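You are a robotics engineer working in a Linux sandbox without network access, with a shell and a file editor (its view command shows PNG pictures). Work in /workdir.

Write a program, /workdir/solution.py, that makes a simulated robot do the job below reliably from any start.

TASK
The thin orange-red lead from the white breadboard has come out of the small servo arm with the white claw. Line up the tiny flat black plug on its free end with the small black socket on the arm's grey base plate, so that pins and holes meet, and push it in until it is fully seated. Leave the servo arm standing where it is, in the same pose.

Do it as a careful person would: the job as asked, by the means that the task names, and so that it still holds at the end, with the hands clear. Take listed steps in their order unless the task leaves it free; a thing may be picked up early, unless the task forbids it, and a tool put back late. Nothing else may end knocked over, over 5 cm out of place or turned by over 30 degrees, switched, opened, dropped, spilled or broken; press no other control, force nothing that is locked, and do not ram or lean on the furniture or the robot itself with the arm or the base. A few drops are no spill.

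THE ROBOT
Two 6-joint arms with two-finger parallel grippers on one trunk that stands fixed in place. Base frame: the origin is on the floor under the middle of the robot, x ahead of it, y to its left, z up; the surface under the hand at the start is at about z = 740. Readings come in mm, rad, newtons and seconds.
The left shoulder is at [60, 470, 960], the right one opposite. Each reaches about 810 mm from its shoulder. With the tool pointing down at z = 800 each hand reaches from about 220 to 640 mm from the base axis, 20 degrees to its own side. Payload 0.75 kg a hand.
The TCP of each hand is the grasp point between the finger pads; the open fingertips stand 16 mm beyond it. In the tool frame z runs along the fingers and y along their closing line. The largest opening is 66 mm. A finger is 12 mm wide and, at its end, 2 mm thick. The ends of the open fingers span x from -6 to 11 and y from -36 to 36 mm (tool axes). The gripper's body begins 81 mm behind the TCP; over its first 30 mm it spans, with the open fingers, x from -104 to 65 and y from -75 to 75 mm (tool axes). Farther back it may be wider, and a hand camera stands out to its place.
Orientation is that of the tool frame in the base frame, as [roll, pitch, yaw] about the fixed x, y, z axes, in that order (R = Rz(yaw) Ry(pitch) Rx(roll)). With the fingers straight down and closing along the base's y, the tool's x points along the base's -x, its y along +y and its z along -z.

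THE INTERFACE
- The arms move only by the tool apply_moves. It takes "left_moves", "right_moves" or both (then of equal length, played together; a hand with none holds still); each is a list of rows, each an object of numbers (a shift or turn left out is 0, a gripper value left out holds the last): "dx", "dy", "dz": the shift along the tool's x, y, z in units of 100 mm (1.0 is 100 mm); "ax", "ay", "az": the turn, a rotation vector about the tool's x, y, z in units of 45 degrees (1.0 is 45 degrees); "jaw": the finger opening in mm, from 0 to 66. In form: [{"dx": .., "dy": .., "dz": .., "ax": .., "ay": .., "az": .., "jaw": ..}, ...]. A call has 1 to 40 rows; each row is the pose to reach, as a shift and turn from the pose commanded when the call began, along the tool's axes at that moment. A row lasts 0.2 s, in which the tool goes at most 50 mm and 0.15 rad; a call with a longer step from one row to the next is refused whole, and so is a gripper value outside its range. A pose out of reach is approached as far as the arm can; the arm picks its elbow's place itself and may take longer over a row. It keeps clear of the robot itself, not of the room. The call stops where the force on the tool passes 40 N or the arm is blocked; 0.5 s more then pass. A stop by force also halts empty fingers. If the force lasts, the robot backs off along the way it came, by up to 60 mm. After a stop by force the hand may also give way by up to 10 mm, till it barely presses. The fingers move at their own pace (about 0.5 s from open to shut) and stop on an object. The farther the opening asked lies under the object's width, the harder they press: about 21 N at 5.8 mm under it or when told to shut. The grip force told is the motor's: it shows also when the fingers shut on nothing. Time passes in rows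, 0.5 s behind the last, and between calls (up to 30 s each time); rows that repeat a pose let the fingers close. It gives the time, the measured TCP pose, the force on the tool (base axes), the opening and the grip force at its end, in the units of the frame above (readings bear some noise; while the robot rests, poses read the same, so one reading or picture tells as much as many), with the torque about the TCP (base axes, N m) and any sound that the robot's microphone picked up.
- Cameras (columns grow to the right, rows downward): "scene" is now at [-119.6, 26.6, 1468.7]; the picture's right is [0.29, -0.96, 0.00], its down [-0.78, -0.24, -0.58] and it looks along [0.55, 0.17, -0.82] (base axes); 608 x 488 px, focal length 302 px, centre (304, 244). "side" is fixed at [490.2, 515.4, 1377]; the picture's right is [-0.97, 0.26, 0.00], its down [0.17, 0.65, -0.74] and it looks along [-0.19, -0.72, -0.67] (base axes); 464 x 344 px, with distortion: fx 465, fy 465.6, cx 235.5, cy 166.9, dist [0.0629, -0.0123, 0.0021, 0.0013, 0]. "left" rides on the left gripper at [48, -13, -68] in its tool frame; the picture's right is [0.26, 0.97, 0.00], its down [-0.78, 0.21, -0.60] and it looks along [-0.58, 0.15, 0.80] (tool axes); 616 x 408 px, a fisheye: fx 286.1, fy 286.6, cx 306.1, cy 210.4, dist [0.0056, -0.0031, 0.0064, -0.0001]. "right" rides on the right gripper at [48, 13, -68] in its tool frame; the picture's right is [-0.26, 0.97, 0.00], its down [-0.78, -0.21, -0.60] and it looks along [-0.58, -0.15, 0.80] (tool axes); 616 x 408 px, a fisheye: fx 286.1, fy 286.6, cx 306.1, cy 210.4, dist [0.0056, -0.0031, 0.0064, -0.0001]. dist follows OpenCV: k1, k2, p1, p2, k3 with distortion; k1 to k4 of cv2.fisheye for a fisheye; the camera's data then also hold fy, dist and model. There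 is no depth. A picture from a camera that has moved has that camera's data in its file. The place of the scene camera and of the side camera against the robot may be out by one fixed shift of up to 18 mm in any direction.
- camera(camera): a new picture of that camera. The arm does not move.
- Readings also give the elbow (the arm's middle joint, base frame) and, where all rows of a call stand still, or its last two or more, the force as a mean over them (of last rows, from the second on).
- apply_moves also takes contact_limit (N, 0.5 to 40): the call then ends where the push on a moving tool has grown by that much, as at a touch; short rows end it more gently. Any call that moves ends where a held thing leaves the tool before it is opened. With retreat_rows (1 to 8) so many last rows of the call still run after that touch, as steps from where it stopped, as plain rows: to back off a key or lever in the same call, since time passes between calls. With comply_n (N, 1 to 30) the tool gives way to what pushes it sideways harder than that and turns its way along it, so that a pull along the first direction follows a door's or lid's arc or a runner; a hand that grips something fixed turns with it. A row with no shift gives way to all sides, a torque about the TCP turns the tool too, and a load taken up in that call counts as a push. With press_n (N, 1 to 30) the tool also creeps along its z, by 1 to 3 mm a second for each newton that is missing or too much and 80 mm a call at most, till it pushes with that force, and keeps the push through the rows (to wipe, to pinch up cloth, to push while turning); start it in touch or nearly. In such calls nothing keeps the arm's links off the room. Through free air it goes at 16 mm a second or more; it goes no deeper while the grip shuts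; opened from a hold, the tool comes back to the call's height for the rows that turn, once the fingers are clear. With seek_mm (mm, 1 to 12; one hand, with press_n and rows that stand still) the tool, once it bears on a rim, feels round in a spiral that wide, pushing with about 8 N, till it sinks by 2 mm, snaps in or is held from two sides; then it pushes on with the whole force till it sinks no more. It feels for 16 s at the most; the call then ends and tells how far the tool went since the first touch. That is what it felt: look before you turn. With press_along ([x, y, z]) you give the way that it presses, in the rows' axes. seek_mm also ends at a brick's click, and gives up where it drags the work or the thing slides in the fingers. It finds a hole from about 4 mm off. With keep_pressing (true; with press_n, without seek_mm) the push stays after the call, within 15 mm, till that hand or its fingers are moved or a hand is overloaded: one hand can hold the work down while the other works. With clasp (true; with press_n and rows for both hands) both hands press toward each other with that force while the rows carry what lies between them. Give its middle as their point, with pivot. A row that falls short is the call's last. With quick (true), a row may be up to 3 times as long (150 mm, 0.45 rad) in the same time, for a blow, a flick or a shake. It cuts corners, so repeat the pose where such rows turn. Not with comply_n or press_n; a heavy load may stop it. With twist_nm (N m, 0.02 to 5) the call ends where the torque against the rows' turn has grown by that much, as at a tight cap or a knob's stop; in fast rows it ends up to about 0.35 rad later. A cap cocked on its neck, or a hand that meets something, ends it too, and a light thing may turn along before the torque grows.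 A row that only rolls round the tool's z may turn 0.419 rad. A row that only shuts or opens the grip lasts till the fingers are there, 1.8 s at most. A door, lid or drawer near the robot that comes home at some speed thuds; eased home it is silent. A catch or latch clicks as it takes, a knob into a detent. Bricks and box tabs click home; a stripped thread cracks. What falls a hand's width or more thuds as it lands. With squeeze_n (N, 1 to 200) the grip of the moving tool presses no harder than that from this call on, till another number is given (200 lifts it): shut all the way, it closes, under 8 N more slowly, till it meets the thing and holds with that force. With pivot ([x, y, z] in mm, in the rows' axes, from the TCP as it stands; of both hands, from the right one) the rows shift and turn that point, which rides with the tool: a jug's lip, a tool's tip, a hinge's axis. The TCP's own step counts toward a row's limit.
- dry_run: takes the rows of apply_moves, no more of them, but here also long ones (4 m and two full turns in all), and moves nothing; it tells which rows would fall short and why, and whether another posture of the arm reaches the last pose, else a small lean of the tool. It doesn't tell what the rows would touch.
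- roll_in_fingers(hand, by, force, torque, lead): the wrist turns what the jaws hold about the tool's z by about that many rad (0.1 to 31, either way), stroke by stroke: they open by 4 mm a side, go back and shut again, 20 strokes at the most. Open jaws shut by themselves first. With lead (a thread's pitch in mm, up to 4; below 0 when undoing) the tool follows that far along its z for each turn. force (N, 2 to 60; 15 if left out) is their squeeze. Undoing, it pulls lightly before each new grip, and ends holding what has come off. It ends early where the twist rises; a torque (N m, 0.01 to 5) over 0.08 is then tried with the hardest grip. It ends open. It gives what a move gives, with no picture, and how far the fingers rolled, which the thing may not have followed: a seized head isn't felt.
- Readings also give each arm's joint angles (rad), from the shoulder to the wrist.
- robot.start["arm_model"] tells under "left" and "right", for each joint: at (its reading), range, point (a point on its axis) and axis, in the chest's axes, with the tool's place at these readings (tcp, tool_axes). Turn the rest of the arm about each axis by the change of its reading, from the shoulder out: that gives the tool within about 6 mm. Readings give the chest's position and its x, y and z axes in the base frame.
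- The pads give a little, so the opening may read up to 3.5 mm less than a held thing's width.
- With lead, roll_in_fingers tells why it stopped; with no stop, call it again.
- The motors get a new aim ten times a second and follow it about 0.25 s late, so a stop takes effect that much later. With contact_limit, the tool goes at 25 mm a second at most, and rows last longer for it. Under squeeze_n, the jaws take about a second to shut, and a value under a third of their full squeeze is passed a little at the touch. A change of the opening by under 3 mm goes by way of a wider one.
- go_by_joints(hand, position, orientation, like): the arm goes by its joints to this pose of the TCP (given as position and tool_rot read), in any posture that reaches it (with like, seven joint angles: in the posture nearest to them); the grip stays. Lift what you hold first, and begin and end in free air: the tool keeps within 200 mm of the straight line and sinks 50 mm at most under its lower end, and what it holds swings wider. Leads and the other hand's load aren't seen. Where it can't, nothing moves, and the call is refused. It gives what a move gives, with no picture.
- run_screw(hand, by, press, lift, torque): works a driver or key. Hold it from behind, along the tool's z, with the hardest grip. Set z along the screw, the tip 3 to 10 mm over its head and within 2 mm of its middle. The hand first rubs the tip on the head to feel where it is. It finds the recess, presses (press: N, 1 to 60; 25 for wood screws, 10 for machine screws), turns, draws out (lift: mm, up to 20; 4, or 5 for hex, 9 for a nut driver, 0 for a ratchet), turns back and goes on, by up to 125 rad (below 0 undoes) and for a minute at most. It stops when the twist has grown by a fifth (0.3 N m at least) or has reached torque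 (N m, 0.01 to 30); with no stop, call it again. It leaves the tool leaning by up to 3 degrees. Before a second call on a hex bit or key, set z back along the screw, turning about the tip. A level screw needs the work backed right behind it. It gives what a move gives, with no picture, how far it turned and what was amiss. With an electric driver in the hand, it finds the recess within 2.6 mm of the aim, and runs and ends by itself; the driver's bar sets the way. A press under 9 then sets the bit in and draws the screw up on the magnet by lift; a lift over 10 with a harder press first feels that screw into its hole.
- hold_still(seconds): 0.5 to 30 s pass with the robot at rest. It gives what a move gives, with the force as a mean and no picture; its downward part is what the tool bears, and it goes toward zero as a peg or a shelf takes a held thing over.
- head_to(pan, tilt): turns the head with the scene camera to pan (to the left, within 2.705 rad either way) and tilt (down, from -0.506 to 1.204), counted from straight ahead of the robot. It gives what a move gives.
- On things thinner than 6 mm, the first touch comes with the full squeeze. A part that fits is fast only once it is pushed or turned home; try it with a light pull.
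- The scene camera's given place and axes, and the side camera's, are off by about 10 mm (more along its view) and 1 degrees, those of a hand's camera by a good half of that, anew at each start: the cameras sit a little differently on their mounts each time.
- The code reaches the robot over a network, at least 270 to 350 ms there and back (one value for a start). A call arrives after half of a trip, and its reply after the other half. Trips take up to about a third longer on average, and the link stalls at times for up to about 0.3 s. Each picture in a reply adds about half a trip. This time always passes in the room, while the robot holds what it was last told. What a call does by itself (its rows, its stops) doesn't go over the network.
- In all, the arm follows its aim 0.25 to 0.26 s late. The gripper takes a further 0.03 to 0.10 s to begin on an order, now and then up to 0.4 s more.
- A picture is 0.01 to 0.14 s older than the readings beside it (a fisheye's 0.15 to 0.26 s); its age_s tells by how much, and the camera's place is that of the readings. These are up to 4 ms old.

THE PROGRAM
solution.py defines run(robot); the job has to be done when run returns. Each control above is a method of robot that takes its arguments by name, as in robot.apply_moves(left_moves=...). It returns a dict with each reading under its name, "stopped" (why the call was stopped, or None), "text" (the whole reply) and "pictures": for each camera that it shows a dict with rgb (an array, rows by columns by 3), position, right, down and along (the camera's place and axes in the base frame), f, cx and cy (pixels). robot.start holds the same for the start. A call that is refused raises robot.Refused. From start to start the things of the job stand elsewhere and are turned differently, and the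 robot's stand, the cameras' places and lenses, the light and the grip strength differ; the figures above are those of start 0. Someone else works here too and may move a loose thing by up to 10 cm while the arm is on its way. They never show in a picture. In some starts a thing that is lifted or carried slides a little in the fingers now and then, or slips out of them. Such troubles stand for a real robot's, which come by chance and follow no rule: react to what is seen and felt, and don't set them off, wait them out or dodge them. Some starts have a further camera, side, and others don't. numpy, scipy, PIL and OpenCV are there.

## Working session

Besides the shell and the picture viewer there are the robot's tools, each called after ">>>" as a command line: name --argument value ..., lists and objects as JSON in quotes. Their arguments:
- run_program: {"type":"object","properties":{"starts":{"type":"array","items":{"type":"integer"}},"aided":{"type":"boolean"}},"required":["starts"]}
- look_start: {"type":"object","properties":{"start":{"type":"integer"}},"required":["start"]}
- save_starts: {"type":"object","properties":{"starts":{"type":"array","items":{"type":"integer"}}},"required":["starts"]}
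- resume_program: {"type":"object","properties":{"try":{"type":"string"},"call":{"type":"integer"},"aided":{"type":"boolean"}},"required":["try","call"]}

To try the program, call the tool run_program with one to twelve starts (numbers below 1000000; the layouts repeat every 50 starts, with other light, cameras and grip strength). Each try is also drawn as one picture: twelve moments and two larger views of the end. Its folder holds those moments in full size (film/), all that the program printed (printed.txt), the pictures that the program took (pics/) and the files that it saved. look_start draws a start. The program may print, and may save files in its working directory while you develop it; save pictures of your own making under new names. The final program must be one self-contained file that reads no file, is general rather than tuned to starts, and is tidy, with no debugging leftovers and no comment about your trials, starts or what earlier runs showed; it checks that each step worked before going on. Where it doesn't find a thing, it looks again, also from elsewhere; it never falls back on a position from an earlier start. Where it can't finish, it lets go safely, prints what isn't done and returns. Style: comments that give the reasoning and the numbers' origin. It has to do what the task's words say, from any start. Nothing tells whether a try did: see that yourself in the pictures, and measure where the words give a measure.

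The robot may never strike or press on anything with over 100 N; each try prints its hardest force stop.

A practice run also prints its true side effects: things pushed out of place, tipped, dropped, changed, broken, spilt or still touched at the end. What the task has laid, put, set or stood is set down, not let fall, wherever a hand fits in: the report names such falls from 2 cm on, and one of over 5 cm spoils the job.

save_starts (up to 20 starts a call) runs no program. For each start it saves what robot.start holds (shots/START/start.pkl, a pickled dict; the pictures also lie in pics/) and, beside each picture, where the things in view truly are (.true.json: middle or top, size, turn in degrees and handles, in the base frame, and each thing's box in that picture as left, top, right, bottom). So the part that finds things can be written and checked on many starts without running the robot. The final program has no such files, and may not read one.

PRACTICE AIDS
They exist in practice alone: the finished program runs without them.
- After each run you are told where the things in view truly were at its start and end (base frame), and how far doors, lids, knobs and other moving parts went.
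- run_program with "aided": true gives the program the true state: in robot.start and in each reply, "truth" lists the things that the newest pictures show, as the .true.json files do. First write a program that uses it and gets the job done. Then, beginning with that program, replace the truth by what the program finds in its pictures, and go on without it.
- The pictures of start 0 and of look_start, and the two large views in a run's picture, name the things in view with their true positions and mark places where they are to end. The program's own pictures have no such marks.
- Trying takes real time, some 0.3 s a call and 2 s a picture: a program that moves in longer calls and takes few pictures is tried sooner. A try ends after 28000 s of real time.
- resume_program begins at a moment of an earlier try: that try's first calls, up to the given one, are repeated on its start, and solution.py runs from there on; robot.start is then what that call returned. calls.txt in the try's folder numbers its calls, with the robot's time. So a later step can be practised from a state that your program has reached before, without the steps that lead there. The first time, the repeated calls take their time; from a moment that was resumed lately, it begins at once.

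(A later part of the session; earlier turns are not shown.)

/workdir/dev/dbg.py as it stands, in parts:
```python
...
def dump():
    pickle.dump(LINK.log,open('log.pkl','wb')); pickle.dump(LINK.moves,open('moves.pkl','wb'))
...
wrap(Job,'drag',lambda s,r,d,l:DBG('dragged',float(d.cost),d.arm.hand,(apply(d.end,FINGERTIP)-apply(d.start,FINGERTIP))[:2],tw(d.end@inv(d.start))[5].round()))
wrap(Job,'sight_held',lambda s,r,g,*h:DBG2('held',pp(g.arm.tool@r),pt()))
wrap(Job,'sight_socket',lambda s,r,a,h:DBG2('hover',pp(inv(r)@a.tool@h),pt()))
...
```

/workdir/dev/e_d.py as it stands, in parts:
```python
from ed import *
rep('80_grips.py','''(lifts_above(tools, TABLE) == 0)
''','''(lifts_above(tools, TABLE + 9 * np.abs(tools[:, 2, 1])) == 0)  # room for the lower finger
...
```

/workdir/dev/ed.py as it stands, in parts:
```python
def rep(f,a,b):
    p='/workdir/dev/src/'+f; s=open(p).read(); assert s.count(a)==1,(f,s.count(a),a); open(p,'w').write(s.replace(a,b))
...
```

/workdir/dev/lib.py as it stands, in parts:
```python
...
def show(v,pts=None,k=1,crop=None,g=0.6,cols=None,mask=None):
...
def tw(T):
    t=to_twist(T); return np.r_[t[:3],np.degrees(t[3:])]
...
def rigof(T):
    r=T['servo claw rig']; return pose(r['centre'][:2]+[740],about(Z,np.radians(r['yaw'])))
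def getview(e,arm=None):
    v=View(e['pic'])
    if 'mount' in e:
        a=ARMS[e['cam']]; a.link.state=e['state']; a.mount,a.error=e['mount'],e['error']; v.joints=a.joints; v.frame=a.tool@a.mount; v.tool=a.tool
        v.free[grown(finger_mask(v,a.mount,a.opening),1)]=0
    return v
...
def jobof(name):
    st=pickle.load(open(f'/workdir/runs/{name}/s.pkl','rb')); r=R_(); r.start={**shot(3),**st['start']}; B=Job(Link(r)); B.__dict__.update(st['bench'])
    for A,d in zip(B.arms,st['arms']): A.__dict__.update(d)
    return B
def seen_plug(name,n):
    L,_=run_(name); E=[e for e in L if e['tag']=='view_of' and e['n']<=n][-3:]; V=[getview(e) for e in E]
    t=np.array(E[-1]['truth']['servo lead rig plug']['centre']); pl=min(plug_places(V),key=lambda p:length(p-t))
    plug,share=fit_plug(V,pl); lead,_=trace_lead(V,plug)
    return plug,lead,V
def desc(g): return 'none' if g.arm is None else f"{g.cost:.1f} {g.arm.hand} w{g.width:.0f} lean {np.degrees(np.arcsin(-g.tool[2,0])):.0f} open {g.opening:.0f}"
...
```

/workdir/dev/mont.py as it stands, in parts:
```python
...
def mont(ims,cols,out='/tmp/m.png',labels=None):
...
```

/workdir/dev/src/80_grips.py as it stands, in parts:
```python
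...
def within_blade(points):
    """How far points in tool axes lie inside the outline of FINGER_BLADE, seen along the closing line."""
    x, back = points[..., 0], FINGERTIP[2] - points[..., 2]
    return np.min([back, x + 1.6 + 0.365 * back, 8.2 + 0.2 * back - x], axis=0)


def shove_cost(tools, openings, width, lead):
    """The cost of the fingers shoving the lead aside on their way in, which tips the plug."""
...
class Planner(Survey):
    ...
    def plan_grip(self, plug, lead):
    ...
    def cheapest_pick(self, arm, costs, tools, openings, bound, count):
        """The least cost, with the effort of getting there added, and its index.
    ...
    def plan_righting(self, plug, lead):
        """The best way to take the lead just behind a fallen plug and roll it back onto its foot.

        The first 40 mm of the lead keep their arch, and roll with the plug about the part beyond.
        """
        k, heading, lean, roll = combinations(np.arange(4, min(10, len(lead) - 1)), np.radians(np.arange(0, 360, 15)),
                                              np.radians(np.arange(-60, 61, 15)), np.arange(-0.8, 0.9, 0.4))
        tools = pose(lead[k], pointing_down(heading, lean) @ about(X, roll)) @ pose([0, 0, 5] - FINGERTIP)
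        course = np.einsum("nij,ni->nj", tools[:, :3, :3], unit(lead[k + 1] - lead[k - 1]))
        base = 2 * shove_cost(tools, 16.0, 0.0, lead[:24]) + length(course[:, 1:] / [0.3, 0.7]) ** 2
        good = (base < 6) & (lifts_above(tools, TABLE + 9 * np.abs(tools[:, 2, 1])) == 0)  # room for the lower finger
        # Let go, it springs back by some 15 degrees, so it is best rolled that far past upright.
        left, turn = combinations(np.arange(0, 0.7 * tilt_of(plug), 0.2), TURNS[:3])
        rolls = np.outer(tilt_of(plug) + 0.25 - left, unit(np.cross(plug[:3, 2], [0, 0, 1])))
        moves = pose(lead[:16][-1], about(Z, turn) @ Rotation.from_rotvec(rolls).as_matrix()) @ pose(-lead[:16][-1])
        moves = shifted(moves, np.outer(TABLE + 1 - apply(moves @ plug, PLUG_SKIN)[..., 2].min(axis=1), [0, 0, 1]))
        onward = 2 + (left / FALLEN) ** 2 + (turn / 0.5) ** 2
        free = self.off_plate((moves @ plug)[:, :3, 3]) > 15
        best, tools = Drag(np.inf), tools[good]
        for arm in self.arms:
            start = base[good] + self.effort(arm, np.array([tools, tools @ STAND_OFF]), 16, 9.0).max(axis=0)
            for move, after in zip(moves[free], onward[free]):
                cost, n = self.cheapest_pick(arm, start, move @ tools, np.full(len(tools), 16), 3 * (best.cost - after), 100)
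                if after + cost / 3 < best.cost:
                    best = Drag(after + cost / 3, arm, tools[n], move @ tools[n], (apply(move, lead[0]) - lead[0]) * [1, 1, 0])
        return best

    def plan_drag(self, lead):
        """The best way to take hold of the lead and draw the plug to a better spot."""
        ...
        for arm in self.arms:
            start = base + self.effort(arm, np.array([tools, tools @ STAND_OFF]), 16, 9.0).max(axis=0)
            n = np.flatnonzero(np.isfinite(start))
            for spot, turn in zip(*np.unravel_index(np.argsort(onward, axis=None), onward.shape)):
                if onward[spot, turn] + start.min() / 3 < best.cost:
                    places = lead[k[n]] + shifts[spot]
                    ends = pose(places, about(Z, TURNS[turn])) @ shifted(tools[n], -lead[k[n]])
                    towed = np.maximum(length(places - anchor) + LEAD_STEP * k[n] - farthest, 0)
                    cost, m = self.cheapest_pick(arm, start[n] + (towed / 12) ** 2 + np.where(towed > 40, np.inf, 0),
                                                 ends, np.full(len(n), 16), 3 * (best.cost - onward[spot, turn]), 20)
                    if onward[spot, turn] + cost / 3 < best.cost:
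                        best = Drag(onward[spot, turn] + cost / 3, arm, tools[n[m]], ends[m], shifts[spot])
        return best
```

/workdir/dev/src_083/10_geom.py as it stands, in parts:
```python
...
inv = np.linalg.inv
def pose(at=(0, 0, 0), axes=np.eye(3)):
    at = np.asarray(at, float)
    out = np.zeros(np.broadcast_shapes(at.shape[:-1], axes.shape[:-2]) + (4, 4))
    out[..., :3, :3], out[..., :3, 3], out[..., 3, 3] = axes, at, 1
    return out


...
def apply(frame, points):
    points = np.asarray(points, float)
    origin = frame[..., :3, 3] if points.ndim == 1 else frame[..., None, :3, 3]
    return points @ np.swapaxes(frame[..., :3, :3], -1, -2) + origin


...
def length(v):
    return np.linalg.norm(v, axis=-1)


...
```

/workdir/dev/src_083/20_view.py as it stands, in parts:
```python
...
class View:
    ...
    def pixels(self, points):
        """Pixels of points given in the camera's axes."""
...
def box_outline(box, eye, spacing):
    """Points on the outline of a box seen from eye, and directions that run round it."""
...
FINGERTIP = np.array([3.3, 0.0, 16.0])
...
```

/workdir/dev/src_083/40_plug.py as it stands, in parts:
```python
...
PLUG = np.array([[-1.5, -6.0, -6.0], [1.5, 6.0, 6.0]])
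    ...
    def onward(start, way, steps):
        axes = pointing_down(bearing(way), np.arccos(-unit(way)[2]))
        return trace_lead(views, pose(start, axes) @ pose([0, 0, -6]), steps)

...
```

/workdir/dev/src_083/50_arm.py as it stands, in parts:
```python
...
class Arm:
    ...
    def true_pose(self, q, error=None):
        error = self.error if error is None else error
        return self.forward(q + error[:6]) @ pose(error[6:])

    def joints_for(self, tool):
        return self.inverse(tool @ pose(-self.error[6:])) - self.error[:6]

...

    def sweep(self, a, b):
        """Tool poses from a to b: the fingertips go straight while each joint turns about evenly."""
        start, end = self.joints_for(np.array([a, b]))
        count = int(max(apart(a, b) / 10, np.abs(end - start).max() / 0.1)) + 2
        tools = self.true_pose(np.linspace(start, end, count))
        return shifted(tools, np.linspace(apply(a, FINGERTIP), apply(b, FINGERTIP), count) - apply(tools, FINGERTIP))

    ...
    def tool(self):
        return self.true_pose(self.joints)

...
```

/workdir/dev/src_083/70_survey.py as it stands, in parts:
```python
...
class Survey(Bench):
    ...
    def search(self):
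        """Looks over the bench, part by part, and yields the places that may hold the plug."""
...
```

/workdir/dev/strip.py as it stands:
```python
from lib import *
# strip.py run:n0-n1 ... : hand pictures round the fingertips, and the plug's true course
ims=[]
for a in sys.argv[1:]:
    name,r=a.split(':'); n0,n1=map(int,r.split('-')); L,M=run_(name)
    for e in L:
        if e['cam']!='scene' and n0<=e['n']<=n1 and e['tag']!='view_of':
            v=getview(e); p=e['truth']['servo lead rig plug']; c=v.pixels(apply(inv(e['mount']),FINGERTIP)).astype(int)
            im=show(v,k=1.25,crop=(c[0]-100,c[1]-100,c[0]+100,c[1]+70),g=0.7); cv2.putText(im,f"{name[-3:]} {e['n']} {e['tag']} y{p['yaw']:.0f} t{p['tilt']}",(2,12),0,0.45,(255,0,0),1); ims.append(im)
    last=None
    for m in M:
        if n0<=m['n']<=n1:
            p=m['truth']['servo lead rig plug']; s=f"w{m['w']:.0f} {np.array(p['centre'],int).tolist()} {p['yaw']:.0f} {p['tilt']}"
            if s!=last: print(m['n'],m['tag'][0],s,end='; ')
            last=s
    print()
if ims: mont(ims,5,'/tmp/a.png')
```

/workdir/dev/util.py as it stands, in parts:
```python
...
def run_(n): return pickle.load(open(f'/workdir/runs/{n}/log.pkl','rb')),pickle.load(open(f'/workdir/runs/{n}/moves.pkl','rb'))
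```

View /tmp/a.png

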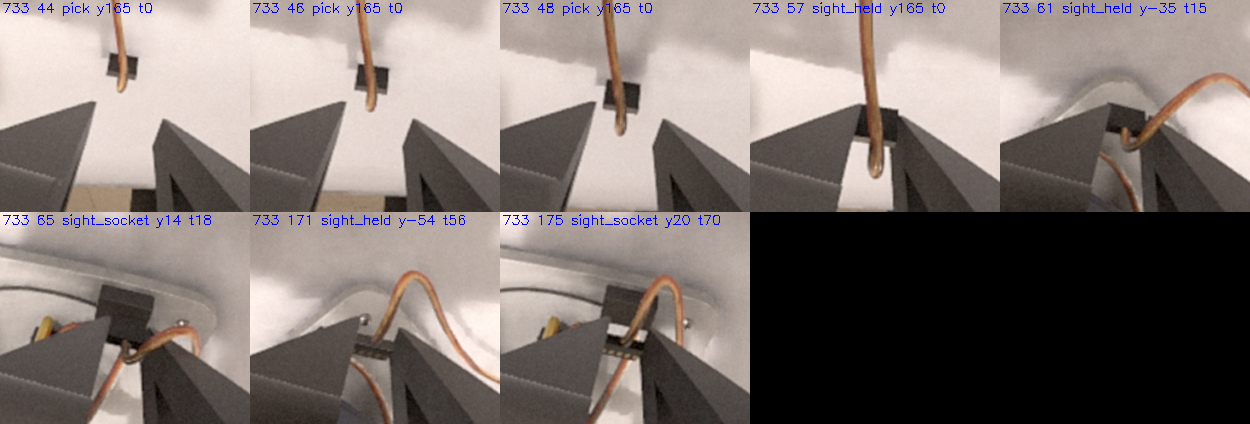

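```bash
cd /workdir/dev; cat src/20_view.py | sed -n 95,235p; cat > t_hs.py <<'EOF'
from lib import *; import glob as _g, os
# collect all last-before-hover sightings with truth
out=[]
for d in sorted(_g.glob('/workdir/runs/0[5-9]*/moves.pkl')):
    name=d.split('/')[3]
    if int(name[:3])<58 or not os.path.exists(f'/workdir/runs/{name}/s.pkl') or not os.path.exists(f'/workdir/runs/{name}/detail.txt'): continue
    L,M=run_(name)
    for i,e in enumerate(L):
        if e['tag']=='sight_socket' and 'servo lead rig plug' in e['truth']:
            p=e['truth']['servo lead rig plug']; out.append((name,e['n'],e['state'][e['cam']+'_gripper_width'],p['tilt']))
print(len(out)); print([o for o in out if o[3]>5])
print(np.bincount([min(o[3],20) for o in out if o[2]<5]),np.bincount([min(o[3],20) for o in out if o[2]>5]))
EOF
python t_hs.py
```

```text
def sample(image, pixels, order=1, mode="nearest"):
    return map_coordinates(image, [pixels[..., 1], pixels[..., 0]], order=order, mode=mode)


def grown(mask, by):
    return cv2.dilate(mask.astype(np.uint8), cv2.getStructuringElement(cv2.MORPH_ELLIPSE, (2 * by + 1,) * 2)) > 0


def box_outline(box, eye, spacing):
    """Points on the outline of a box seen from eye, and directions that run round it."""
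    points, tangents = [], []
    facing = np.array([eye < box[0], eye > box[1]])
    for a in range(3):
        b, c = (a + 1) % 3, (a + 2) % 3
        count = max(int((box[1, a] - box[0, a]) / spacing), 1)
        for i, j in itertools.product((0, 1), repeat=2):
            if facing[i, b] == facing[j, c]:
                continue
            edge = np.empty((count, 3))
            edge[:, a] = np.linspace(box[0, a], box[1, a], count + 2)[1:-1]
            edge[:, b], edge[:, c] = box[i, b], box[j, c]
            along = np.eye(3)[a]
            along *= np.sign(np.cross(edge[0] - eye, along) @ (edge[0] - box.mean(axis=0)))
            points.append(edge)
            tangents.append(np.tile(along, (count, 1)))
    return np.vstack(points), np.vstack(tangents)


def outline_pixels(view, in_camera, points, tangents):
    """Pixels of outline points and their outward normals."""
    pixels = view.pixels(apply(in_camera, points))
    along = unit(view.pixels(apply(in_camera, points + 0.1 * tangents)) - pixels)
    return pixels, along[:, ::-1] * [-1, 1]


def best_slide(view, in_camera, outline):
    """The shift across the line of sight that lays most of a small outline on edges.

    Searching all shifts at once keeps the edge of a shadow from catching one side of it.
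    """
    points, tangents = outline(in_camera)
    if not len(points):
        return np.zeros(3)
    pixels, normals = outline_pixels(view, in_camera, points, tangents)
    slides = np.stack(combinations(*[np.arange(-12, 13.0)] * 2), axis=1)
    outer, inner = (sample(view.grey, pixels + slides[:, None] + side * normals) + 5 for side in (1.5, -1.5))
    slide = slides[np.argmax(np.clip(np.log(outer / inner), 0, 0.4).mean(axis=1))]
    middle = in_camera[:3, 3]
    return view.rays(view.pixels(middle) + slide) * length(middle) - middle


def fit_outlines(sights, spread, reaches, start=None):
    """Finds the parameters that lay dark outlines on the edges in the pictures.

    A sight is (view, place, outline): place(parameters) gives the thing's pose in the
    camera and outline(that pose) its outline. spread is each parameter's prior deviation
    from zero, and reaches are the search widths in px, round by round. Returns the
    parameters, their covariance and the share of the outline that lies on an edge.
    """
    spread = np.asarray(spread, float)
    x = np.zeros(len(spread)) if start is None else np.array(start, float)
    for reach in reaches:
        normal, pull, on_edge = np.diag(spread ** -2.0), -x / spread ** 2, [np.zeros(1)]
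        noise = max(0.4, reach / 5)
        for view, place, outline in sights:
            points, tangents = outline(place(x))
            if not len(points):
                continue
            pixels, normals = outline_pixels(view, place(x), points, tangents)
            offset, slope = view.edges(pixels, normals, reach)
            moved = np.stack([apply(place(x + step), points) for step in 1e-4 * np.eye(len(x))])
            jacobian = ((view.pixels(moved) - pixels) * normals).sum(axis=2).T / 1e-4
            # Grain gives slopes of up to 4 grey levels a pixel; outliers fade out.
            weight = np.clip((slope - 4) / 10, 0, 1) / (1 + (offset / (2 * noise)) ** 2) ** 2
            normal += jacobian.T @ (jacobian * weight[:, None]) / noise ** 2
            pull += jacobian.T @ (weight * offset) / noise ** 2
            on_edge.append((slope > 6) & (np.abs(offset) < 1.0))
        x = x + np.linalg.solve(normal, pull)
    return x, np.linalg.inv(normal), np.concatenate(on_edge).mean()


# ---------------------------------------------------------------- the fingers
# Triangulated from hand pictures at several openings, in tool axes, for the finger on
# the +y side with the jaws shut. Its inner face leans back by 6 degrees.

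FINGER_EDGES = [([5.9, -0.1, 16.0], [0.3, -0.1, 16.0], 8),
                ([-2.76, 0.24, 12.73], [-25.64, 6.61, -50.0], 16),
                ([15.45, 17.73, -20.0], [8.58, 3.14, 14.0], 12)]
FINGER_BLADE = np.array([[8.2, 0, 16], [-1.6, 0, 16], [8.2, 2.3, 16], [-1.6, 2.3, 16],
                         [-32.3, 8.5, -68], [-32.3, 30, -68], [19.7, 5.8, -42], [19.7, 27, -42]])
FINGER_ROOT = np.array([[x, y, z] for y in (6.0, 34.0) for x, z in
                        ((19, -40), (26, -44), (30, -50), (31, -58), (24, -75), (-32, -75))])
FINGERTIP = np.array([3.3, 0.0, 16.0])


def nominal_mount(hand):
    """The hand camera in the tool frame, as the robot's description gives it."""
    side = 1 if hand == "right" else -1
    along, right = np.array([-0.577, -0.153 * side, 0.802]), np.array([-0.256 * side, 0.967, 0])
    axes = np.stack([right, np.cross(along, right), along], axis=1)
    return pose([47.6, 12.6 * side, -67.7], Rotation.from_matrix(axes).as_matrix())


def finger_outline(opening):
    points, tangents = [], []
    for side, (a, b, count) in itertools.product((-1, 1), FINGER_EDGES):
        points.append((np.linspace(a, b, count) + [0, opening / 2, 0]) * [1, side, 1])
        tangents.append(np.tile(unit(np.subtract(b, a)) * [side, 1, side], (count, 1)))
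    return np.vstack(points), np.vstack(tangents)


def finger_mask(view, mount, opening):
    mask = np.zeros(view.grey.shape, np.uint8)
    for side, part in itertools.product((-1, 1), (FINGER_BLADE, FINGER_ROOT)):
        corners = apply(inv(mount), (part + [0, opening / 2, 0]) * [1, side, 1])
        for trio in itertools.combinations(corners, 3):
            rim = np.vstack([np.linspace(trio[k - 1], trio[k], 8) for k in range(3)])
            cv2.fillPoly(mask, [np.round(8 * view.pixels(rim)).astype(np.int32)], 1, shift=3)
    return mask


def fit_mount(hand, shots):
    """The camera's true place in the tool frame from (view, opening) pairs, and the fit's share."""
    nominal = nominal_mount(hand)
    shifts = np.array(list(itertools.product(range(-10, 11, 2), range(-10, 11, 2),
                                             range(-24, 25, 4))), float)
    score = np.zeros(len(shifts))
    sights = []
    for view, opening in shots:
        outline = finger_outline(opening)
        _, normals = outline_pixels(view, inv(nominal), *outline)
        pixels = view.pixels(apply(inv(nominal), outline[0]) - shifts[:, None])
        bright = (view.grey > 0.45 * np.percentile(view.grey, 85)).astype(np.float32)
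        bright = cv2.GaussianBlur(bright, (0, 0), 3)
        score += (sample(bright, pixels + 5 * normals) - sample(bright, pixels - 5 * normals)).mean(axis=1)
        sights.append((view, lambda x: inv(nominal @ from_twist(x)), lambda _, o=outline: o))
    x, _, share = fit_outlines(sights, [4, 4, 8, 0.007, 0.007, 0.007], (12, 8, 5, 3, 2, 2),
                               np.r_[shifts[np.argmax(score)], 0, 0, 0])
    return nominal @ from_twist(x), share
58
[('067_start610', 63, 11.4, 7), ('068_start615', 104, 2.2, 6), ('068_start618', 62, 11.4, 9), ('078_start521183', 101, 11.4, 11), ('083_start707', 103, 2.0, 15), ('083_start731', 211, 2.0, 17), ('083_start731', 279, 2.0, 16), ('083_start733', 65, 11.5, 18), ('083_start733', 175, 11.5, 70)]
[ 5 11  9  5  3  1  1  0  0  0  0  0  0  0  0  1  1  1] [0 2 4 0 3 6 0 1 0 1 0 1 0 0 0 0 0 0 1 0 1]
```

```bash
cd /workdir/dev; sed -n 1,95p src/20_view.py; cat > t_hs2.py <<'EOF'
from lib import *; import glob as _g, os, re
out=[]
for d in sorted(_g.glob('/workdir/runs/0[5-9]*/moves.pkl')):
    name=d.split('/')[3]
    if int(name[:3])<58 or not os.path.exists(f'/workdir/runs/{name}/s.pkl') or not os.path.exists(f'/workdir/runs/{name}/detail.txt'): continue
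    L,M=run_(name); B=jobof(name); txt=open(f'/workdir/runs/{name}/detail.txt').read()
    for i,e in enumerate(L):
        if e['tag']=='sight_socket' and 'servo lead rig plug' in e['truth']:
            p=e['truth']['servo lead rig plug']
            m=re.search(rf"^{e['n']} hover \[([^\]]*)\] yaw (\S+) tilt (\d+)",txt,re.M)
            if not m: continue
            seats=re.findall(r"^(\d+) seat \S+ \[([^\]]*)\]",txt,re.M); s=[np.array(b.split(),float) for a,b in seats if int(a)<e['n']]
            R=Rotation.from_rotvec(np.radians(s[-1][3:])).as_matrix() if s else np.eye(3)
            v=getview(e); held=inv(v.tool)@B.rig@pose(np.array(m[1].split(),float),R)
            hs=[x for x in L[:i] if x['tag']=='sight_held'][-2:]
            out.append(dict(name=name,n=e['n'],w=e['state'][e['cam']+'_gripper_width'],tilt=p['tilt'],seat=R,held=held,pics=hs+[e],err=apply(inv(rigof(e['truth'])),p['centre'])-np.array(m[1].split(),float)))
pickle.dump(out,open('hs.pkl','wb')); print(len(out))
ims=[]
for o in out:
    if o['tilt']>5 and o['n'] not in(279,175):
        for e in o['pics'][:2]:
            v=getview(e); inc=inv(e['mount'])@o['held']; c=v.pixels(inc[:3,3]).astype(int)
            pts=np.vstack([v.pixels(apply(inc,box_outline(PLUG,inv(inc)[:3,3],1.5)[0])),v.pixels(apply(inc,[[0,0,z] for z in (6,9,12,15)]))])
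            im=show(v,pts,k=2.6,crop=(c[0]-55,c[1]-45,c[0]+55,c[1]+55),g=0.6); cv2.putText(im,f"{o['name'][-3:]} {e['n']} t{o['tilt']}",(2,12),0,0.45,(255,0,0),1); ims.append(im)
mont(ims,4,'/tmp/a.png')
EOF
python t_hs2.py
```

```text
# ---------------------------------------------------------------- pictures

class View:
    """One picture with its lens; frame is the camera's pose in the base frame."""

    def __init__(self, picture):
        self.rgb = np.asarray(picture["rgb"], np.float32)
        self.grey = self.rgb.mean(axis=2)
        self.focal = np.array([picture["f"], picture.get("fy", picture["f"])])
        self.centre = np.array([picture["cx"], picture["cy"]])
        self.fisheye = picture.get("model") == "fisheye"
        self.dist = np.asarray(picture.get("dist", np.zeros(4)), float)
        axes = np.stack([picture[k] for k in ("right", "down", "along")], axis=1)
        self.frame = pose(picture["position"], Rotation.from_matrix(axes).as_matrix())
        rows, cols = np.indices(self.grey.shape)
        self.free = np.ones(self.grey.shape, np.uint8)
        if self.fisheye:
            # The image circle ends 314 px from the centre.
            self.free[np.hypot(cols - self.centre[0], rows - self.centre[1]) > 305] = 0
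        # The bench is the bright thing that fills most of each picture.
        lit = self.grey >= np.percentile(self.grey[self.free > 0], 60)
        self.bench = np.median(self.rgb[lit], axis=0)

    def orange(self):
        """0 to 1: how surely a pixel shows something thin and orange, whatever the colour cast."""
        red, green, blue = np.moveaxis(cv2.GaussianBlur(self.rgb, (0, 0), 0.7) / self.bench, 2, 0)
        warmth = (red - 0.4 * green - 0.6 * blue) / (red + 0.15)
        ridge = cv2.morphologyEx(np.maximum(warmth, 0), cv2.MORPH_TOPHAT, np.ones((15, 15)))
        return np.clip((ridge - 0.06) / 0.2, 0, 1) * self.free

    def black(self):
        """0 to 1: how surely a pixel shows something small and black; shadows are paler."""
        around = cv2.morphologyEx(cv2.blur(self.grey, (3, 3)), cv2.MORPH_CLOSE, np.ones((51, 51)))
        dark = np.clip((0.65 - self.grey / (around + 1)) / 0.25, 0, 1)
        return dark * (1 - self.orange) * self.free

    def _stretch(self, angle):
        return np.polyval(np.r_[self.dist[3::-1], 1.0], angle * angle)

    def pixels(self, points):
        """Pixels of points given in the camera's axes."""
        xy = points[..., :2]
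        if self.fisheye:
            r = np.linalg.norm(xy, axis=-1) + 1e-9
            angle = np.arctan2(r, points[..., 2])
            scale = angle * self._stretch(np.minimum(angle, 1.3)) / r
        else:
            scale = 1 / np.maximum(points[..., 2], 1.0)
        return xy * scale[..., None] * self.focal + self.centre

    def rays(self, pixels):
        """Unit rays, in the camera's axes."""
        xy = (np.asarray(pixels, float) - self.centre) / self.focal
        if not self.fisheye:
            return unit(np.concatenate([xy, np.ones_like(xy[..., :1])], axis=-1))
        bent = angle = np.linalg.norm(xy, axis=-1, keepdims=True) + 1e-9
        for _ in range(4):
            angle = bent / self._stretch(np.minimum(angle, 1.3))
        return np.concatenate([xy / bent * np.sin(angle), np.cos(angle)], axis=-1)

    def project(self, points):
        return self.pixels(apply(inv(self.frame), points))

    def on_level(self, pixels, z):
        rays = self.rays(pixels) @ self.frame[:3, :3].T
        reach = (z - self.frame[2, 3]) / np.minimum(rays[..., 2:], -1e-3)
        return self.frame[:3, 3] + reach * rays

    def silhouette(self, frame, solids):
        mask = np.zeros(self.grey.shape, np.uint8)
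        for box in solids:
            corners = self.project(apply(frame, list(itertools.product(*box.T))))
            cv2.fillConvexPoly(mask, cv2.convexHull(np.round(8 * corners).astype(np.int32)), 1, shift=3)
        return mask > 0

    def sees(self, pixels):
        return sample(self.free, pixels, order=0, mode="constant") > 0

    def edges(self, pixels, normals, reach):
        """Offset along each normal to the best dark-to-bright step, and its slope."""
        steps = np.arange(-reach - 2, reach + 2.01, 0.5)
        line = pixels[:, None] + steps[None, :, None] * normals[:, None]
        side = (normals[:, ::-1] * [1, -1])[:, None]
        profile = sum(sample(self.grey, line + k * side) for k in (-0.7, 0, 0.7)) / 3
        slope = 2 * gaussian_filter1d(profile, 1.6, axis=1, order=1, mode="nearest")
        near = np.exp(-0.5 * (steps / (1.2 * reach)) ** 2)
        best = np.argmax((slope * near)[:, 4:-4], axis=1) + 4
        left, top, right = (slope[np.arange(len(pixels)), best + k] for k in (-1, 0, 1))
        vertex = 0.5 * (left - right) / np.minimum(left - 2 * top + right, -1e-6)
        return steps[best] + 0.5 * np.clip(vertex, -1.5, 1.5), top

58
```

View /tmp/a.png

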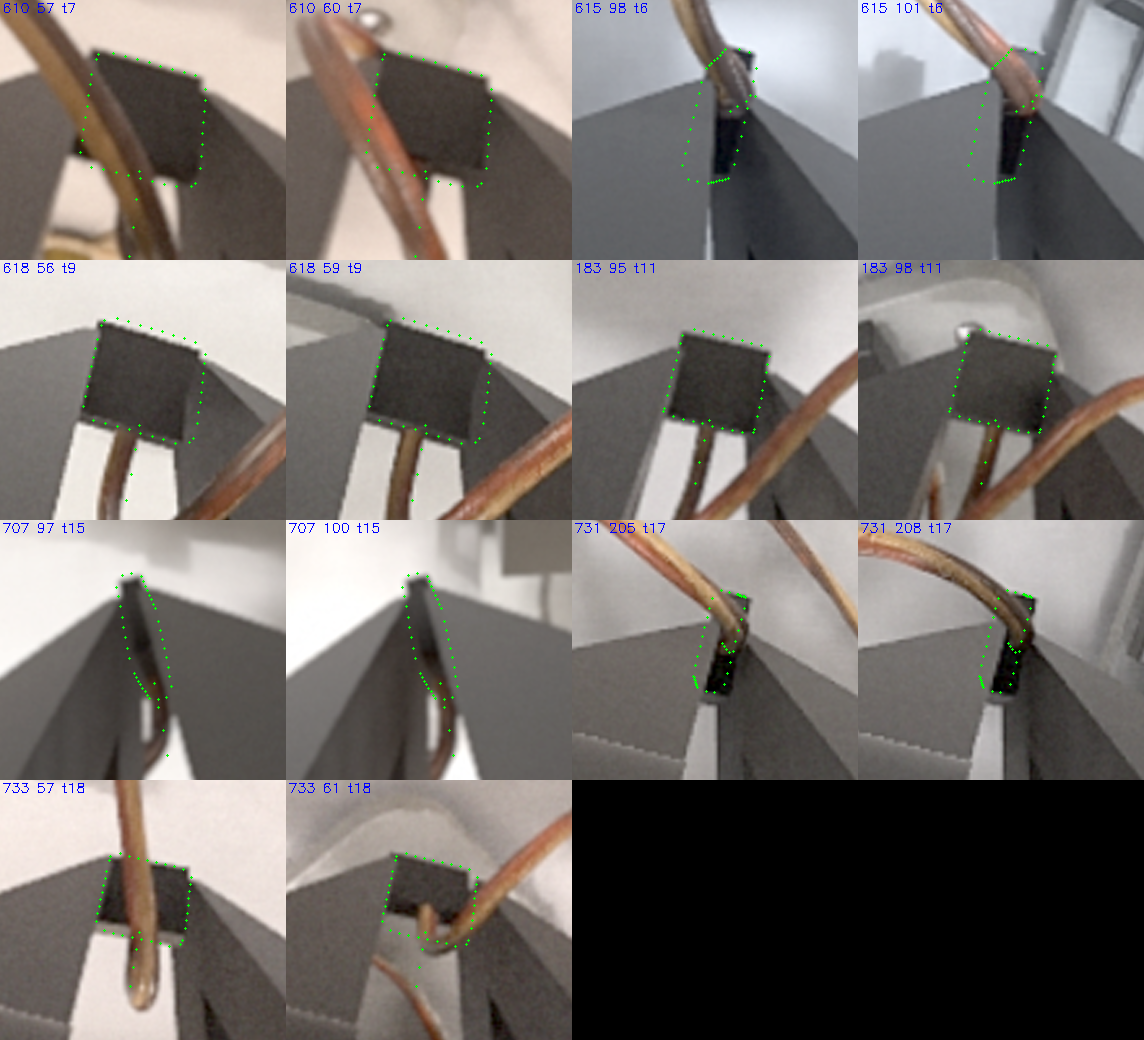

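```bash
cd /workdir/runs; python - <<'EOF'
import glob,re,collections
rows=[]
for d in sorted(glob.glob('0[5-9]*_start*')):
    if int(d[:3])<58: continue
    try: s=open(d+'/printed.txt').read()
    except: continue
    parts=re.split(r'(?m)^(?=\[\d+\] \[[^\]]*\] yaw -?\d+ tilt \d+ \d+ grip )',s)[1:]
    for p in parts:
        m=re.match(r'\[(\d+)\] \[[^\]]*\] yaw -?\d+ tilt (\d+) \d+ grip ([\d.]+) (\w+) w(\d+) lean (-?\d+) open (\d+)',p)
        if not m or 'aim [' in p or 'dragged' in p: continue
        w=re.search(r'wound ([\d.]+) est (\d+)',p)
        sn=re.search(r'\[(\d+)\] \[.heard: snap',p)
        o='pop' if 'came out' in p else ('ok' if int(sn[1])-int(m[1])<45 else 'slow') if sn else 'miss' if 'apart' in p else 'noin' if 'does not go' in p else 'other'
        rows.append((d[:3],int(d.split('start')[1])%50,int(m[2]),float(m[3]),int(m[5]),int(m[6]),int(m[7]),float(w[1]) if w else -1,o))
print(len(rows),collections.Counter(r[-1] for r in rows))
for W in (3,12):
    print('W',W)
    print(' bad',[r[:4]+r[5:] for r in rows if r[4]==W and r[-1]!='ok'])
    print(' ok wound',[(r[1],r[7]) for r in rows if r[4]==W and r[-1]=='ok' and r[7]>0.3])
    print(' ok n',sum(r[4]==W and r[-1]=='ok' for r in rows),'with wound known',sum(r[4]==W and r[-1]=='ok' and r[7]>=0 for r in rows), 'costs',sorted(r[3] for r in rows if r[4]==W and r[-1]=='ok')[-12:], 'leans',collections.Counter(r[5]//10*10 for r in rows if r[4]==W and r[-1]=='ok'),collections.Counter(r[6]//4*4 for r in rows if r[4]==W and r[-1]=='ok'))
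EOF
cd ../dev; python strip.py 083_start731:41-56 083_start731:115-130 083_start724:48-72
```

```text
67 Counter({'ok': 46, 'miss': 9, 'slow': 6, 'other': 4, 'pop': 1, 'noin': 1})
W 3
 bad [('061', 42, 84, 12.2, -5, 19, 0.79, 'other'), ('061', 42, 84, 12.3, -5, 27, 0.79, 'miss'), ('061', 42, 71, 2.9, 7, 21, 0.0, 'miss'), ('064', 5, 23, 2.2, 32, 11, 0.0, 'miss'), ('064', 7, 7, 7.0, 31, 21, 0.0, 'miss'), ('068', 15, 34, 4.7, -15, 19, 0.0, 'other'), ('068', 15, 35, 5.3, -17, 19, 0.0, 'slow'), ('068', 23, 1, 4.8, -22, 19, 0.0, 'slow'), ('082', 24, 73, 9.4, 15, 19, 0.01, 'other'), ('083', 7, 9, 6.6, 26, 19, 0.0, 'slow'), ('083', 31, 24, 3.7, -29, 11, 0.0, 'slow')]
 ok wound [(13, 0.36), (21, 0.6)]
 ok n 33 with wound known 33 costs [3.6, 3.6, 3.7, 4.0, 4.1, 4.1, 4.3, 4.4, 4.6, 6.0, 6.2, 7.1] leans Counter({40: 15, -30: 7, 30: 4, -20: 4, 20: 2, 0: 1}) Counter({8: 12, 16: 10, 12: 5, 20: 5, 24: 1})
W 12
 bad [('061', 42, 8, 6.8, 33, 40, 0.05, 'miss'), ('061', 42, 86, 9.3, -28, 20, 0.0, 'miss'), ('067', 10, 0, 2.7, 36, 20, 0.23, 'slow'), ('068', 18, 2, 2.9, 38, 28, 0.06, 'slow'), ('075', 33, 89, 6.1, -38, 20, 0.0, 'other'), ('075', 33, 90, 8.3, -36, 20, 0.0, 'miss'), ('078', 33, 28, 2.1, 12, 20, 0.06, 'pop'), ('083', 31, 3, 1.5, 47, 28, 0.0, 'miss'), ('083', 31, 11, 3.0, 47, 28, 0.0, 'miss'), ('083', 33, 0, 1.6, 24, 20, 0.77, 'noin')]
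 ok wound [(42, 0.82), (3, 1.0), (33, 0.77), (33, 0.97), (33, 0.77)]
 ok n 13 with wound known 13 costs [0.5, 0.7, 0.8, 0.8, 0.8, 1.2, 1.8, 1.9, 2.5, 2.5, 6.0, 7.4] leans Counter({40: 6, 20: 4, 30: 1, 0: 1, -30: 1}) Counter({20: 12, 28: 1})
41 c w28 [477, 129, 746] 1 3; 46 c w28 [484, 129, 746] 0 5; 48 c w28 [511, 146, 746] 23 28; 49 c w28 [512, 146, 746] 25 28; 50 c w28 [518, 150, 746] 29 36; 51 c w28 [521, 153, 746] 25 47; 52 c w28 [522, 153, 747] 14 57; 53 c w28 [522, 153, 747] 19 54; 54 g w0 [519, 145, 747] 29 58; 55 f w0 [516, 147, 747] 40 21; 56 g w6 [516, 147, 746] 43 13; 
115 c w29 [455, 172, 746] 7 10; 120 c w29 [464, 174, 746] 7 21; 122 c w29 [485, 183, 746] 14 34; 123 c w29 [485, 184, 746] 15 33; 124 c w29 [490, 189, 746] 20 41; 125 c w29 [492, 191, 745] 22 47; 126 c w29 [494, 192, 746] 19 53; 127 c w29 [494, 192, 746] 15 54; 128 g w0 [495, 186, 746] 28 53; 129 f w0 [491, 186, 746] 39 27; 130 g w6 [491, 186, 746] 39 26; 
48 c w16 [456, 176, 746] 36 0; 52 g w1 [451, 179, 746] 49 2; 53 f w1 [446, 179, 746] 54 8; 56 f w1 [419, -8, 791] -135 133; 57 c w1 [420, -9, 787] -135 132; 58 c w1 [420, -9, 787] -136 131; 60 g w7 [427, -7, 770] -89 157; 61 c w11 [425, -9, 769] -92 163; 62 c w16 [425, -10, 769] -92 165; 63 c w16 [425, -9, 769] -92 163; 64 c w16 [425, -8, 770] -92 161; 65 c w16 [426, -8, 770] -92 161; 
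```

View /tmp/a.png

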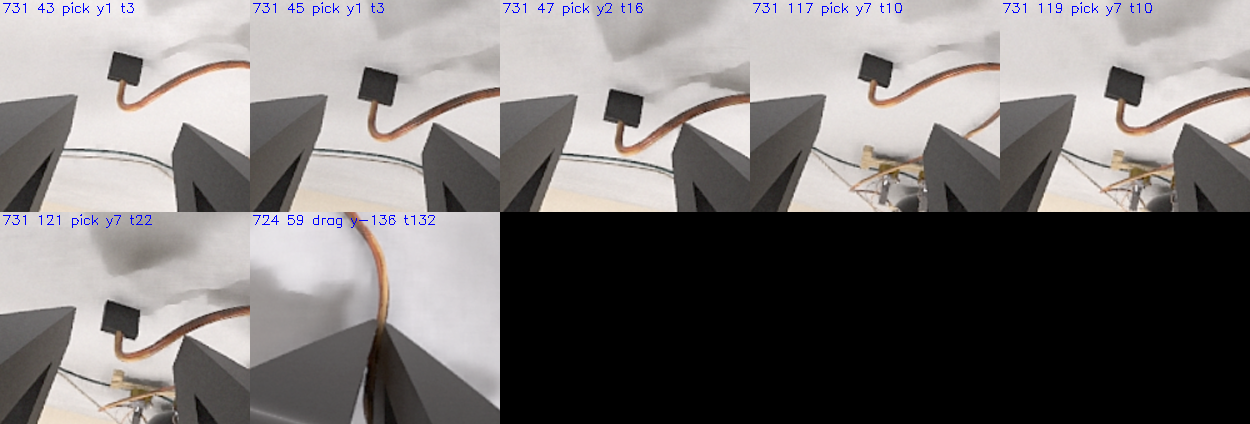

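```bash
cd /workdir/dev; cat > t_31.py <<'EOF'
from lib import *
np.set_printoptions(precision=1,suppress=True,linewidth=200)
for name,n in (('083_start731',39),('083_start731',113),('068_start618',None),('083_start735',77),('083_start740',77),('067_start610',None)):
    B=jobof(name)
    if n is None:
        import re; n=int(re.findall(r'\[(\d+)\] \[[^\]]*\] yaw',open(f'/workdir/runs/{name}/printed.txt').read())[-1])
    plug,lead,V=seen_plug(name,n); g=B.plan_grip(plug,lead); print(name,n,desc(g),'shove',shove_cost(g.tool[None],g.opening,g.width,lead))
    P=apply(inv(g.tool),lead[2:15]); P[:,2]=16-P[:,2]; print(P.T); print(within_blade(apply(inv(g.tool),lead[2:15])))
name='083_start724'; B=jobof(name); plug,lead,V=seen_plug(name,40); B.seen.append((plug,lead)); d=B.plan_drag(lead)
k=np.argmin(length(lead-apply(d.start,FINGERTIP-[0,0,5]))); print(d.cost,k,d.shift,tw(d.end@inv(d.start))[3:],d.start[:3,:3]); print(lead[::3].T, B.controller[:3,3])
EOF
python t_31.py; grep approach ../runs/083_start731/detail.txt | head; ls ../runs | grep -E 'start[0-9]*(24|74)$'
```

```text
083_start731 39 1.9 left w12 lean 47 open 40 shove [0.4]
[[-4.2 -4.5 -3.6 -2.4 -1.1  1.   3.6  6.5  9.8 13.1 16.2 18.8 20.8]
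 [ 0.3  0.8  0.9  1.5  2.5  4.4  7.1  9.6 11.7 13.7 16.3 19.2 22.5]
 [10.6 14.5 18.4 22.2 25.8 28.7 30.1 31.3 32.2 33.1 33.  32.6 31.3]]
[ 1.3  2.4  4.7  7.3 10.  12.9 10.7  8.   4.9  1.8 -1.4 -4.1 -6.3]
083_start731 113 2.0 left w12 lean 47 open 28 shove [0.5]
[[-3.1 -2.9 -2.1 -0.9  0.8  3.4  6.8 10.1 13.  15.4 17.6 19.7 21.2]
 [ 0.   0.9  1.7  3.5  5.5  7.5  9.3 11.4 14.1 17.3 20.6 23.9 27.4]
 [11.9 15.8 19.6 23.1 26.  28.2 29.5 30.3 30.8 31.1 30.8 30.  28.8]]
[ 2.8  4.5  6.7  9.1 11.9 10.4  7.3  4.1  1.3 -1.  -3.2 -5.5 -7.2]
068_start618 39 2.9 left w12 lean 38 open 28 shove [0.3]
[[-3.1 -3.2 -2.3 -0.6  1.8  4.7  8.1 11.4 14.5 17.4 19.8 22.  23.5]
 [ 0.5  1.6  2.2  2.9  4.4  6.2  8.1 10.3 12.8 15.4 18.5 21.6 24.9]
 [11.9 15.7 19.6 23.1 25.9 28.2 28.9 29.3 29.1 28.4 27.6 26.2 24.5]]
[  2.9   4.1   6.4   9.4  11.6   9.2   5.9   2.7  -0.5  -3.6  -6.1  -8.6 -10.4]
083_start735 77 0.8 left w12 lean 43 open 20 shove [0.]
[[-3.7 -4.  -4.  -2.5 -0.4  2.5  6.1  9.8 13.6 17.5 21.4 25.3 29.1]
 [-0.   0.2  0.7  1.3  2.2  2.5  2.6  3.2  3.9  4.7  5.4  5.7  6. ]
 [11.2 15.2 19.1 22.8 26.1 28.8 30.6 32.1 32.7 33.4 34.  35.1 36.1]]
[  2.    3.1   4.6   7.4  10.7  11.5   8.2   4.8   1.1  -2.6  -6.4 -10.  -13.7]
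083_start740 77 0.5 left w12 lean 42 open 20 shove [0.]
[[-2.6 -3.  -2.4 -0.4  2.   4.9  8.5 12.2 16.1 20.  23.9 27.8 31.6]
 [ 0.1  0.2  0.5  0.8  0.7  0.9  1.4  2.4  3.1  3.8  4.5  5.2  5.9]
 [11.8 15.8 19.7 23.2 26.5 29.2 30.7 31.8 32.5 33.1 33.8 34.5 35.2]]
[  3.3   4.4   6.5   9.7  11.5   9.2   5.8   2.3  -1.4  -5.2  -8.9 -12.7 -16.4]
067_start610 39 2.7 left w12 lean 36 open 20 shove [0.2]
[[ -2.1  -2.2  -0.9   0.9   3.    5.7   8.6  11.1  13.1  14.6  15.6  16.6  17.6]
 [  0.2   0.8   0.3  -0.4  -1.5  -3.3  -5.9  -9.  -12.2 -15.6 -19.3 -22.9 -26.3]
 [ 12.4  16.4  20.1  23.6  26.8  29.2  30.2  30.1  28.8  27.5  26.1  24.7  22.9]]
[ 4.1  5.3  8.  11.1 10.5  8.4  5.6  3.1  0.8 -1.  -2.2 -3.4 -4.8]
5.599366437070061 12 [  -6.5 -137.4    0. ] [ 0.  0. 50.] [[ 0.3 -0.9  0.1]
 [-0.9 -0.4 -0.2]
 [ 0.3  0.  -1. ]]
[[457.6 454.9 447.3 444.6 447.6 451.7 458.4 465.9 475.7 486.5 498.3 510.3 522.  532.5 541.  548.4]
 [172.9 171.1 164.2 153.2 143.4 134.  125.9 117.8 111.4 106.3 104.2 104.  106.7 112.3 120.7 130.1]
 [752.4 763.7 769.1 766.5 760.3 754.2 748.6 744.  741.5 741.8 741.9 742.3 741.8 741.  741.5 742. ]] [587.2 359.5 740. ]
43 approach [-1.73 -0.34  0.54] [-0.09 -3.43 -0.63] 0.9836065573770492
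45 approach [-2.06 -0.    1.  ] [-0.25 -3.87 -0.96] 0.9836065573770492
47 approach [8.77 1.96 0.19] [-0.92 -1.14 -0.31] 0.6885245901639344
117 approach [-1.54 -0.68  0.81] [ 0.59 -2.58  0.41] 0.9836065573770492
119 approach [-2.11 -0.55  1.29] [ 0.84 -3.    0.95] 0.9836065573770492
121 approach [7.09 1.8  1.79] [-1.01 -1.9  -1.5 ] 0.7704918032786885
192 approach [-0.11 -0.22 -0.08] [ 0.16 -0.05 -1.03] 0.9722222222222222
194 approach [-0.43 -1.31  1.13] [-1.18 -0.21 -1.11] 0.9743589743589743
196 approach [-0.63 -1.03  0.28] [-0.48 -0.19 -0.84] 0.9772727272727273
049_start24
050_start24
051_start24
051_start74
068_start624
080_start24
082_start24
083_start724
```

```bash
cd /workdir/dev; cat ../runs/068_start624/printed.txt; sed -n 50,62p ../runs/083_start724/calls.txt | cut -c1-200; python - <<'EOF'
from lib import *
np.set_printoptions(precision=2,suppress=True,linewidth=200)
name='083_start724'; L,M=run_(name); B=jobof(name); a=B.arms[0]
for m in M:
    if 52<=m['n']<=58:
        T=a.true_pose(m['c']); print(m['n'],m['tag'],len(T)); print(np.c_[apply(T,FINGERTIP),T[:,:3,2],m['c'][:,3:]][::max(1,len(T)//10)])
ims=[show(getview(e),k=0.6) for e in L if e['tag']=='view_of' and 72<e['n']<84][:4]
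mont(ims,4,'/tmp/a.png')
EOF
```

```text
stored s.pkl 33
[43] [459.5 172.6 746.5] yaw 36 tilt 1 46 grip none
aim [ 1. -1.  0.] 1.0
lead 1.3 1.0
dragged 5.32 left [ -10.2 -137.7] 50.0
[79] [425.3  29.8 745.9] yaw 124 tilt 4 46 grip 0.7 right w3 lean 43 open 14
   wound 0.00 est 499
  [113] ['heard: snap']
ins 0 -1 0 [-0.2  0.2 -0.7  0.1 -0.   0.1] 2.2
The socket lies at the end of the lead's reach, so the breadboard may have been drawn along.
END 135 298.3 TRUE [488.0, -115.0, 762.0] inrig [-51.9  21.   22. ] yaw -160.0 tilt 0
50 139.6 s apply_moves
51 140.6 s apply_moves
52 142.6 s apply_moves
53 144.0 s apply_moves
54 152.8 s apply_moves
55 161.6 s apply_moves
56 166.0 s apply_moves
57 167.0 s apply_moves
58 168.2 s apply_moves
59 168.6 s camera
60 170.8 s apply_moves
61 171.8 s apply_moves
62 173.3 s apply_moves
52 grip 5
[[453.77 137.65 775.8    0.12  -0.27  -0.96   0.18   0.66   2.43]
 [453.77 137.65 775.8    0.12  -0.27  -0.96   0.18   0.66   2.43]
 [453.77 137.65 775.8    0.12  -0.27  -0.96   0.18   0.66   2.43]
 [453.77 137.65 775.8    0.12  -0.27  -0.96   0.18   0.66   2.43]
 [453.77 137.65 775.8    0.12  -0.27  -0.96   0.18   0.66   2.43]]
53 follow 3
[[452.61 138.25 768.25   0.11  -0.26  -0.96   0.18   0.66   2.44]
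 [455.02 136.75 782.97   0.12  -0.27  -0.96   0.17   0.68   2.44]
 [455.02 136.75 782.97   0.12  -0.27  -0.96   0.17   0.68   2.44]]
56 follow 50
[[449.69 137.2  762.57   0.09  -0.24  -0.97   0.16   0.68   2.34]
 [449.04 123.11 763.05   0.1   -0.23  -0.97   0.12   0.71   1.84]
 [448.39 109.02 763.55   0.1   -0.21  -0.97   0.08   0.75   1.34]
 [447.73  94.92 764.06   0.11  -0.2   -0.97   0.04   0.78   0.85]
 [447.07  80.81 764.57   0.13  -0.18  -0.98  -0.     0.81   0.36]
 [446.41  66.69 765.08   0.14  -0.16  -0.98  -0.05   0.84  -0.13]
 [445.73  52.58 765.59   0.16  -0.15  -0.98  -0.09   0.87  -0.62]
 [445.05  38.47 766.09   0.18  -0.13  -0.97  -0.13   0.9   -1.12]
 [444.36  24.37 766.59   0.21  -0.12  -0.97  -0.17   0.92  -1.61]
 [443.68  10.29 767.09   0.23  -0.11  -0.97  -0.21   0.94  -2.11]]
57 creep 1
[[442.45   3.7  759.1    0.25  -0.1   -0.96  -0.24   0.94  -2.41]]
58 creep 1
[[447.26  -3.12 786.07   0.27  -0.13  -0.95  -0.24   0.94  -2.4 ]]
```

View /tmp/a.png

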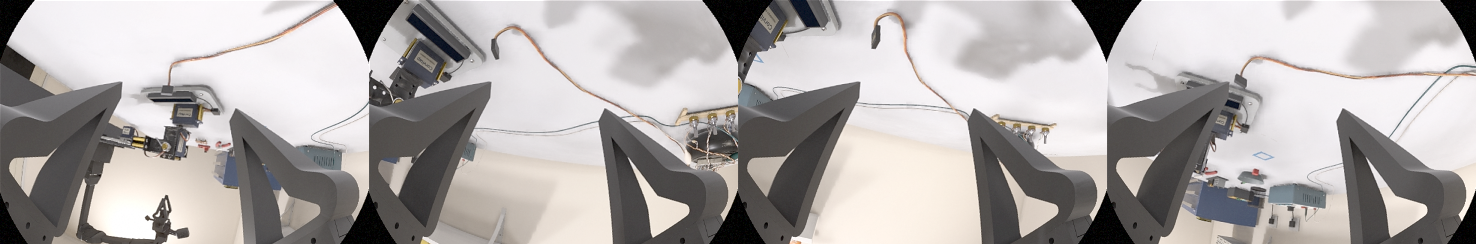

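```bash
cd /workdir/dev; cat > e_e.py <<'EOF'
from ed import *
rep('50_arm.py','''    def sweep(self, a, b):''','''    def wrist_stop(self, a, b):
        """0, or inf where the wrist's stop sends the hand the long way round from a to b."""
        return np.where(np.abs(self.joints_for(a) - self.joints_for(b))[..., 5] > np.pi, np.inf, 0)

    def sweep(self, a, b):''')
rep('80_grips.py','''                cost, n = self.cheapest_pick(arm, start, move @ tools, np.full(len(tools), 16), 3 * (best.cost - after), 100)
''','''                costs = start + arm.wrist_stop(tools, move @ tools)
                cost, n = self.cheapest_pick(arm, costs, move @ tools, np.full(len(tools), 16), 3 * (best.cost - after), 100)
''')
rep('80_grips.py','''                    cost, m = self.cheapest_pick(arm, start[n] + (towed / 12) ** 2 + np.where(towed > 40, np.inf, 0),
                                                 ends, np.full(len(n), 16), 3 * (best.cost - onward[spot, turn]), 20)
''','''                    costs = start[n] + arm.wrist_stop(tools[n], ends) + np.where(towed > 40, np.inf, (towed / 12) ** 2)
                    cost, m = self.cheapest_pick(arm, costs, ends, np.full(len(n), 16), 3 * (best.cost - onward[spot, turn]), 20)
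''')
EOF
python e_e.py
cat > t_all.py <<'EOF'
from lib import *; import glob as _g, os, re
from multiprocessing import Pool
def one(a):
    name,n=a
    try: plug,lead,V=seen_plug(name,n); return (name,n,plug,lead)
    except Exception as e: return None
jobs=[]
for d in sorted(_g.glob('/workdir/runs/0[4-9]*/moves.pkl')):
    name=d.split('/')[3]
    if int(name[:3])<49 or not os.path.exists(f'/workdir/runs/{name}/s.pkl'): continue
    s=open(f'/workdir/runs/{name}/printed.txt').read()
    for n,t in re.findall(r'\[(\d+)\] \[[^\]]*\] yaw -?\d+ tilt (\d+) \d+ grip',s)[:3]:
        if int(t)<40: jobs.append((name,int(n)))
print(len(jobs),len({int(j[0].split('start')[1])%50 for j in jobs}))
with Pool(os.cpu_count()) as p: out=[o for o in p.map(one,jobs) if o]
pickle.dump(out,open('sights.pkl','wb')); print(len(out))
EOF
nproc; OMP_NUM_THREADS=1 OPENBLAS_NUM_THREADS=1 timeout 550 python t_all.py
python - <<'EOF'
from lib import *; import glob as _g
# drags and carries that went the long way round
for name in ('050_start24','061_start442','064_start542','080_start24','081_start442','082_start24','083_start733','079_start521786'):
    L,M=run_(name); print(name,[(m['n'],round(float(m['q'][5]-m['q0'][5]),1)) for m in M if m['w']<1.9 and abs(m['q'][5]-m['q0'][5])>3])
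EOF
```

```text
2
148 42
148
050_start24 [(59, -4.8)]
061_start442 []
064_start542 [(124, -5.4)]
080_start24 [(58, 4.7), (205, -4.9), (275, -3.8)]
081_start442 [(55, -4.3), (135, 4.6), (173, 4.3), (212, 4.3)]
082_start24 []
083_start733 []
079_start521786 []
```

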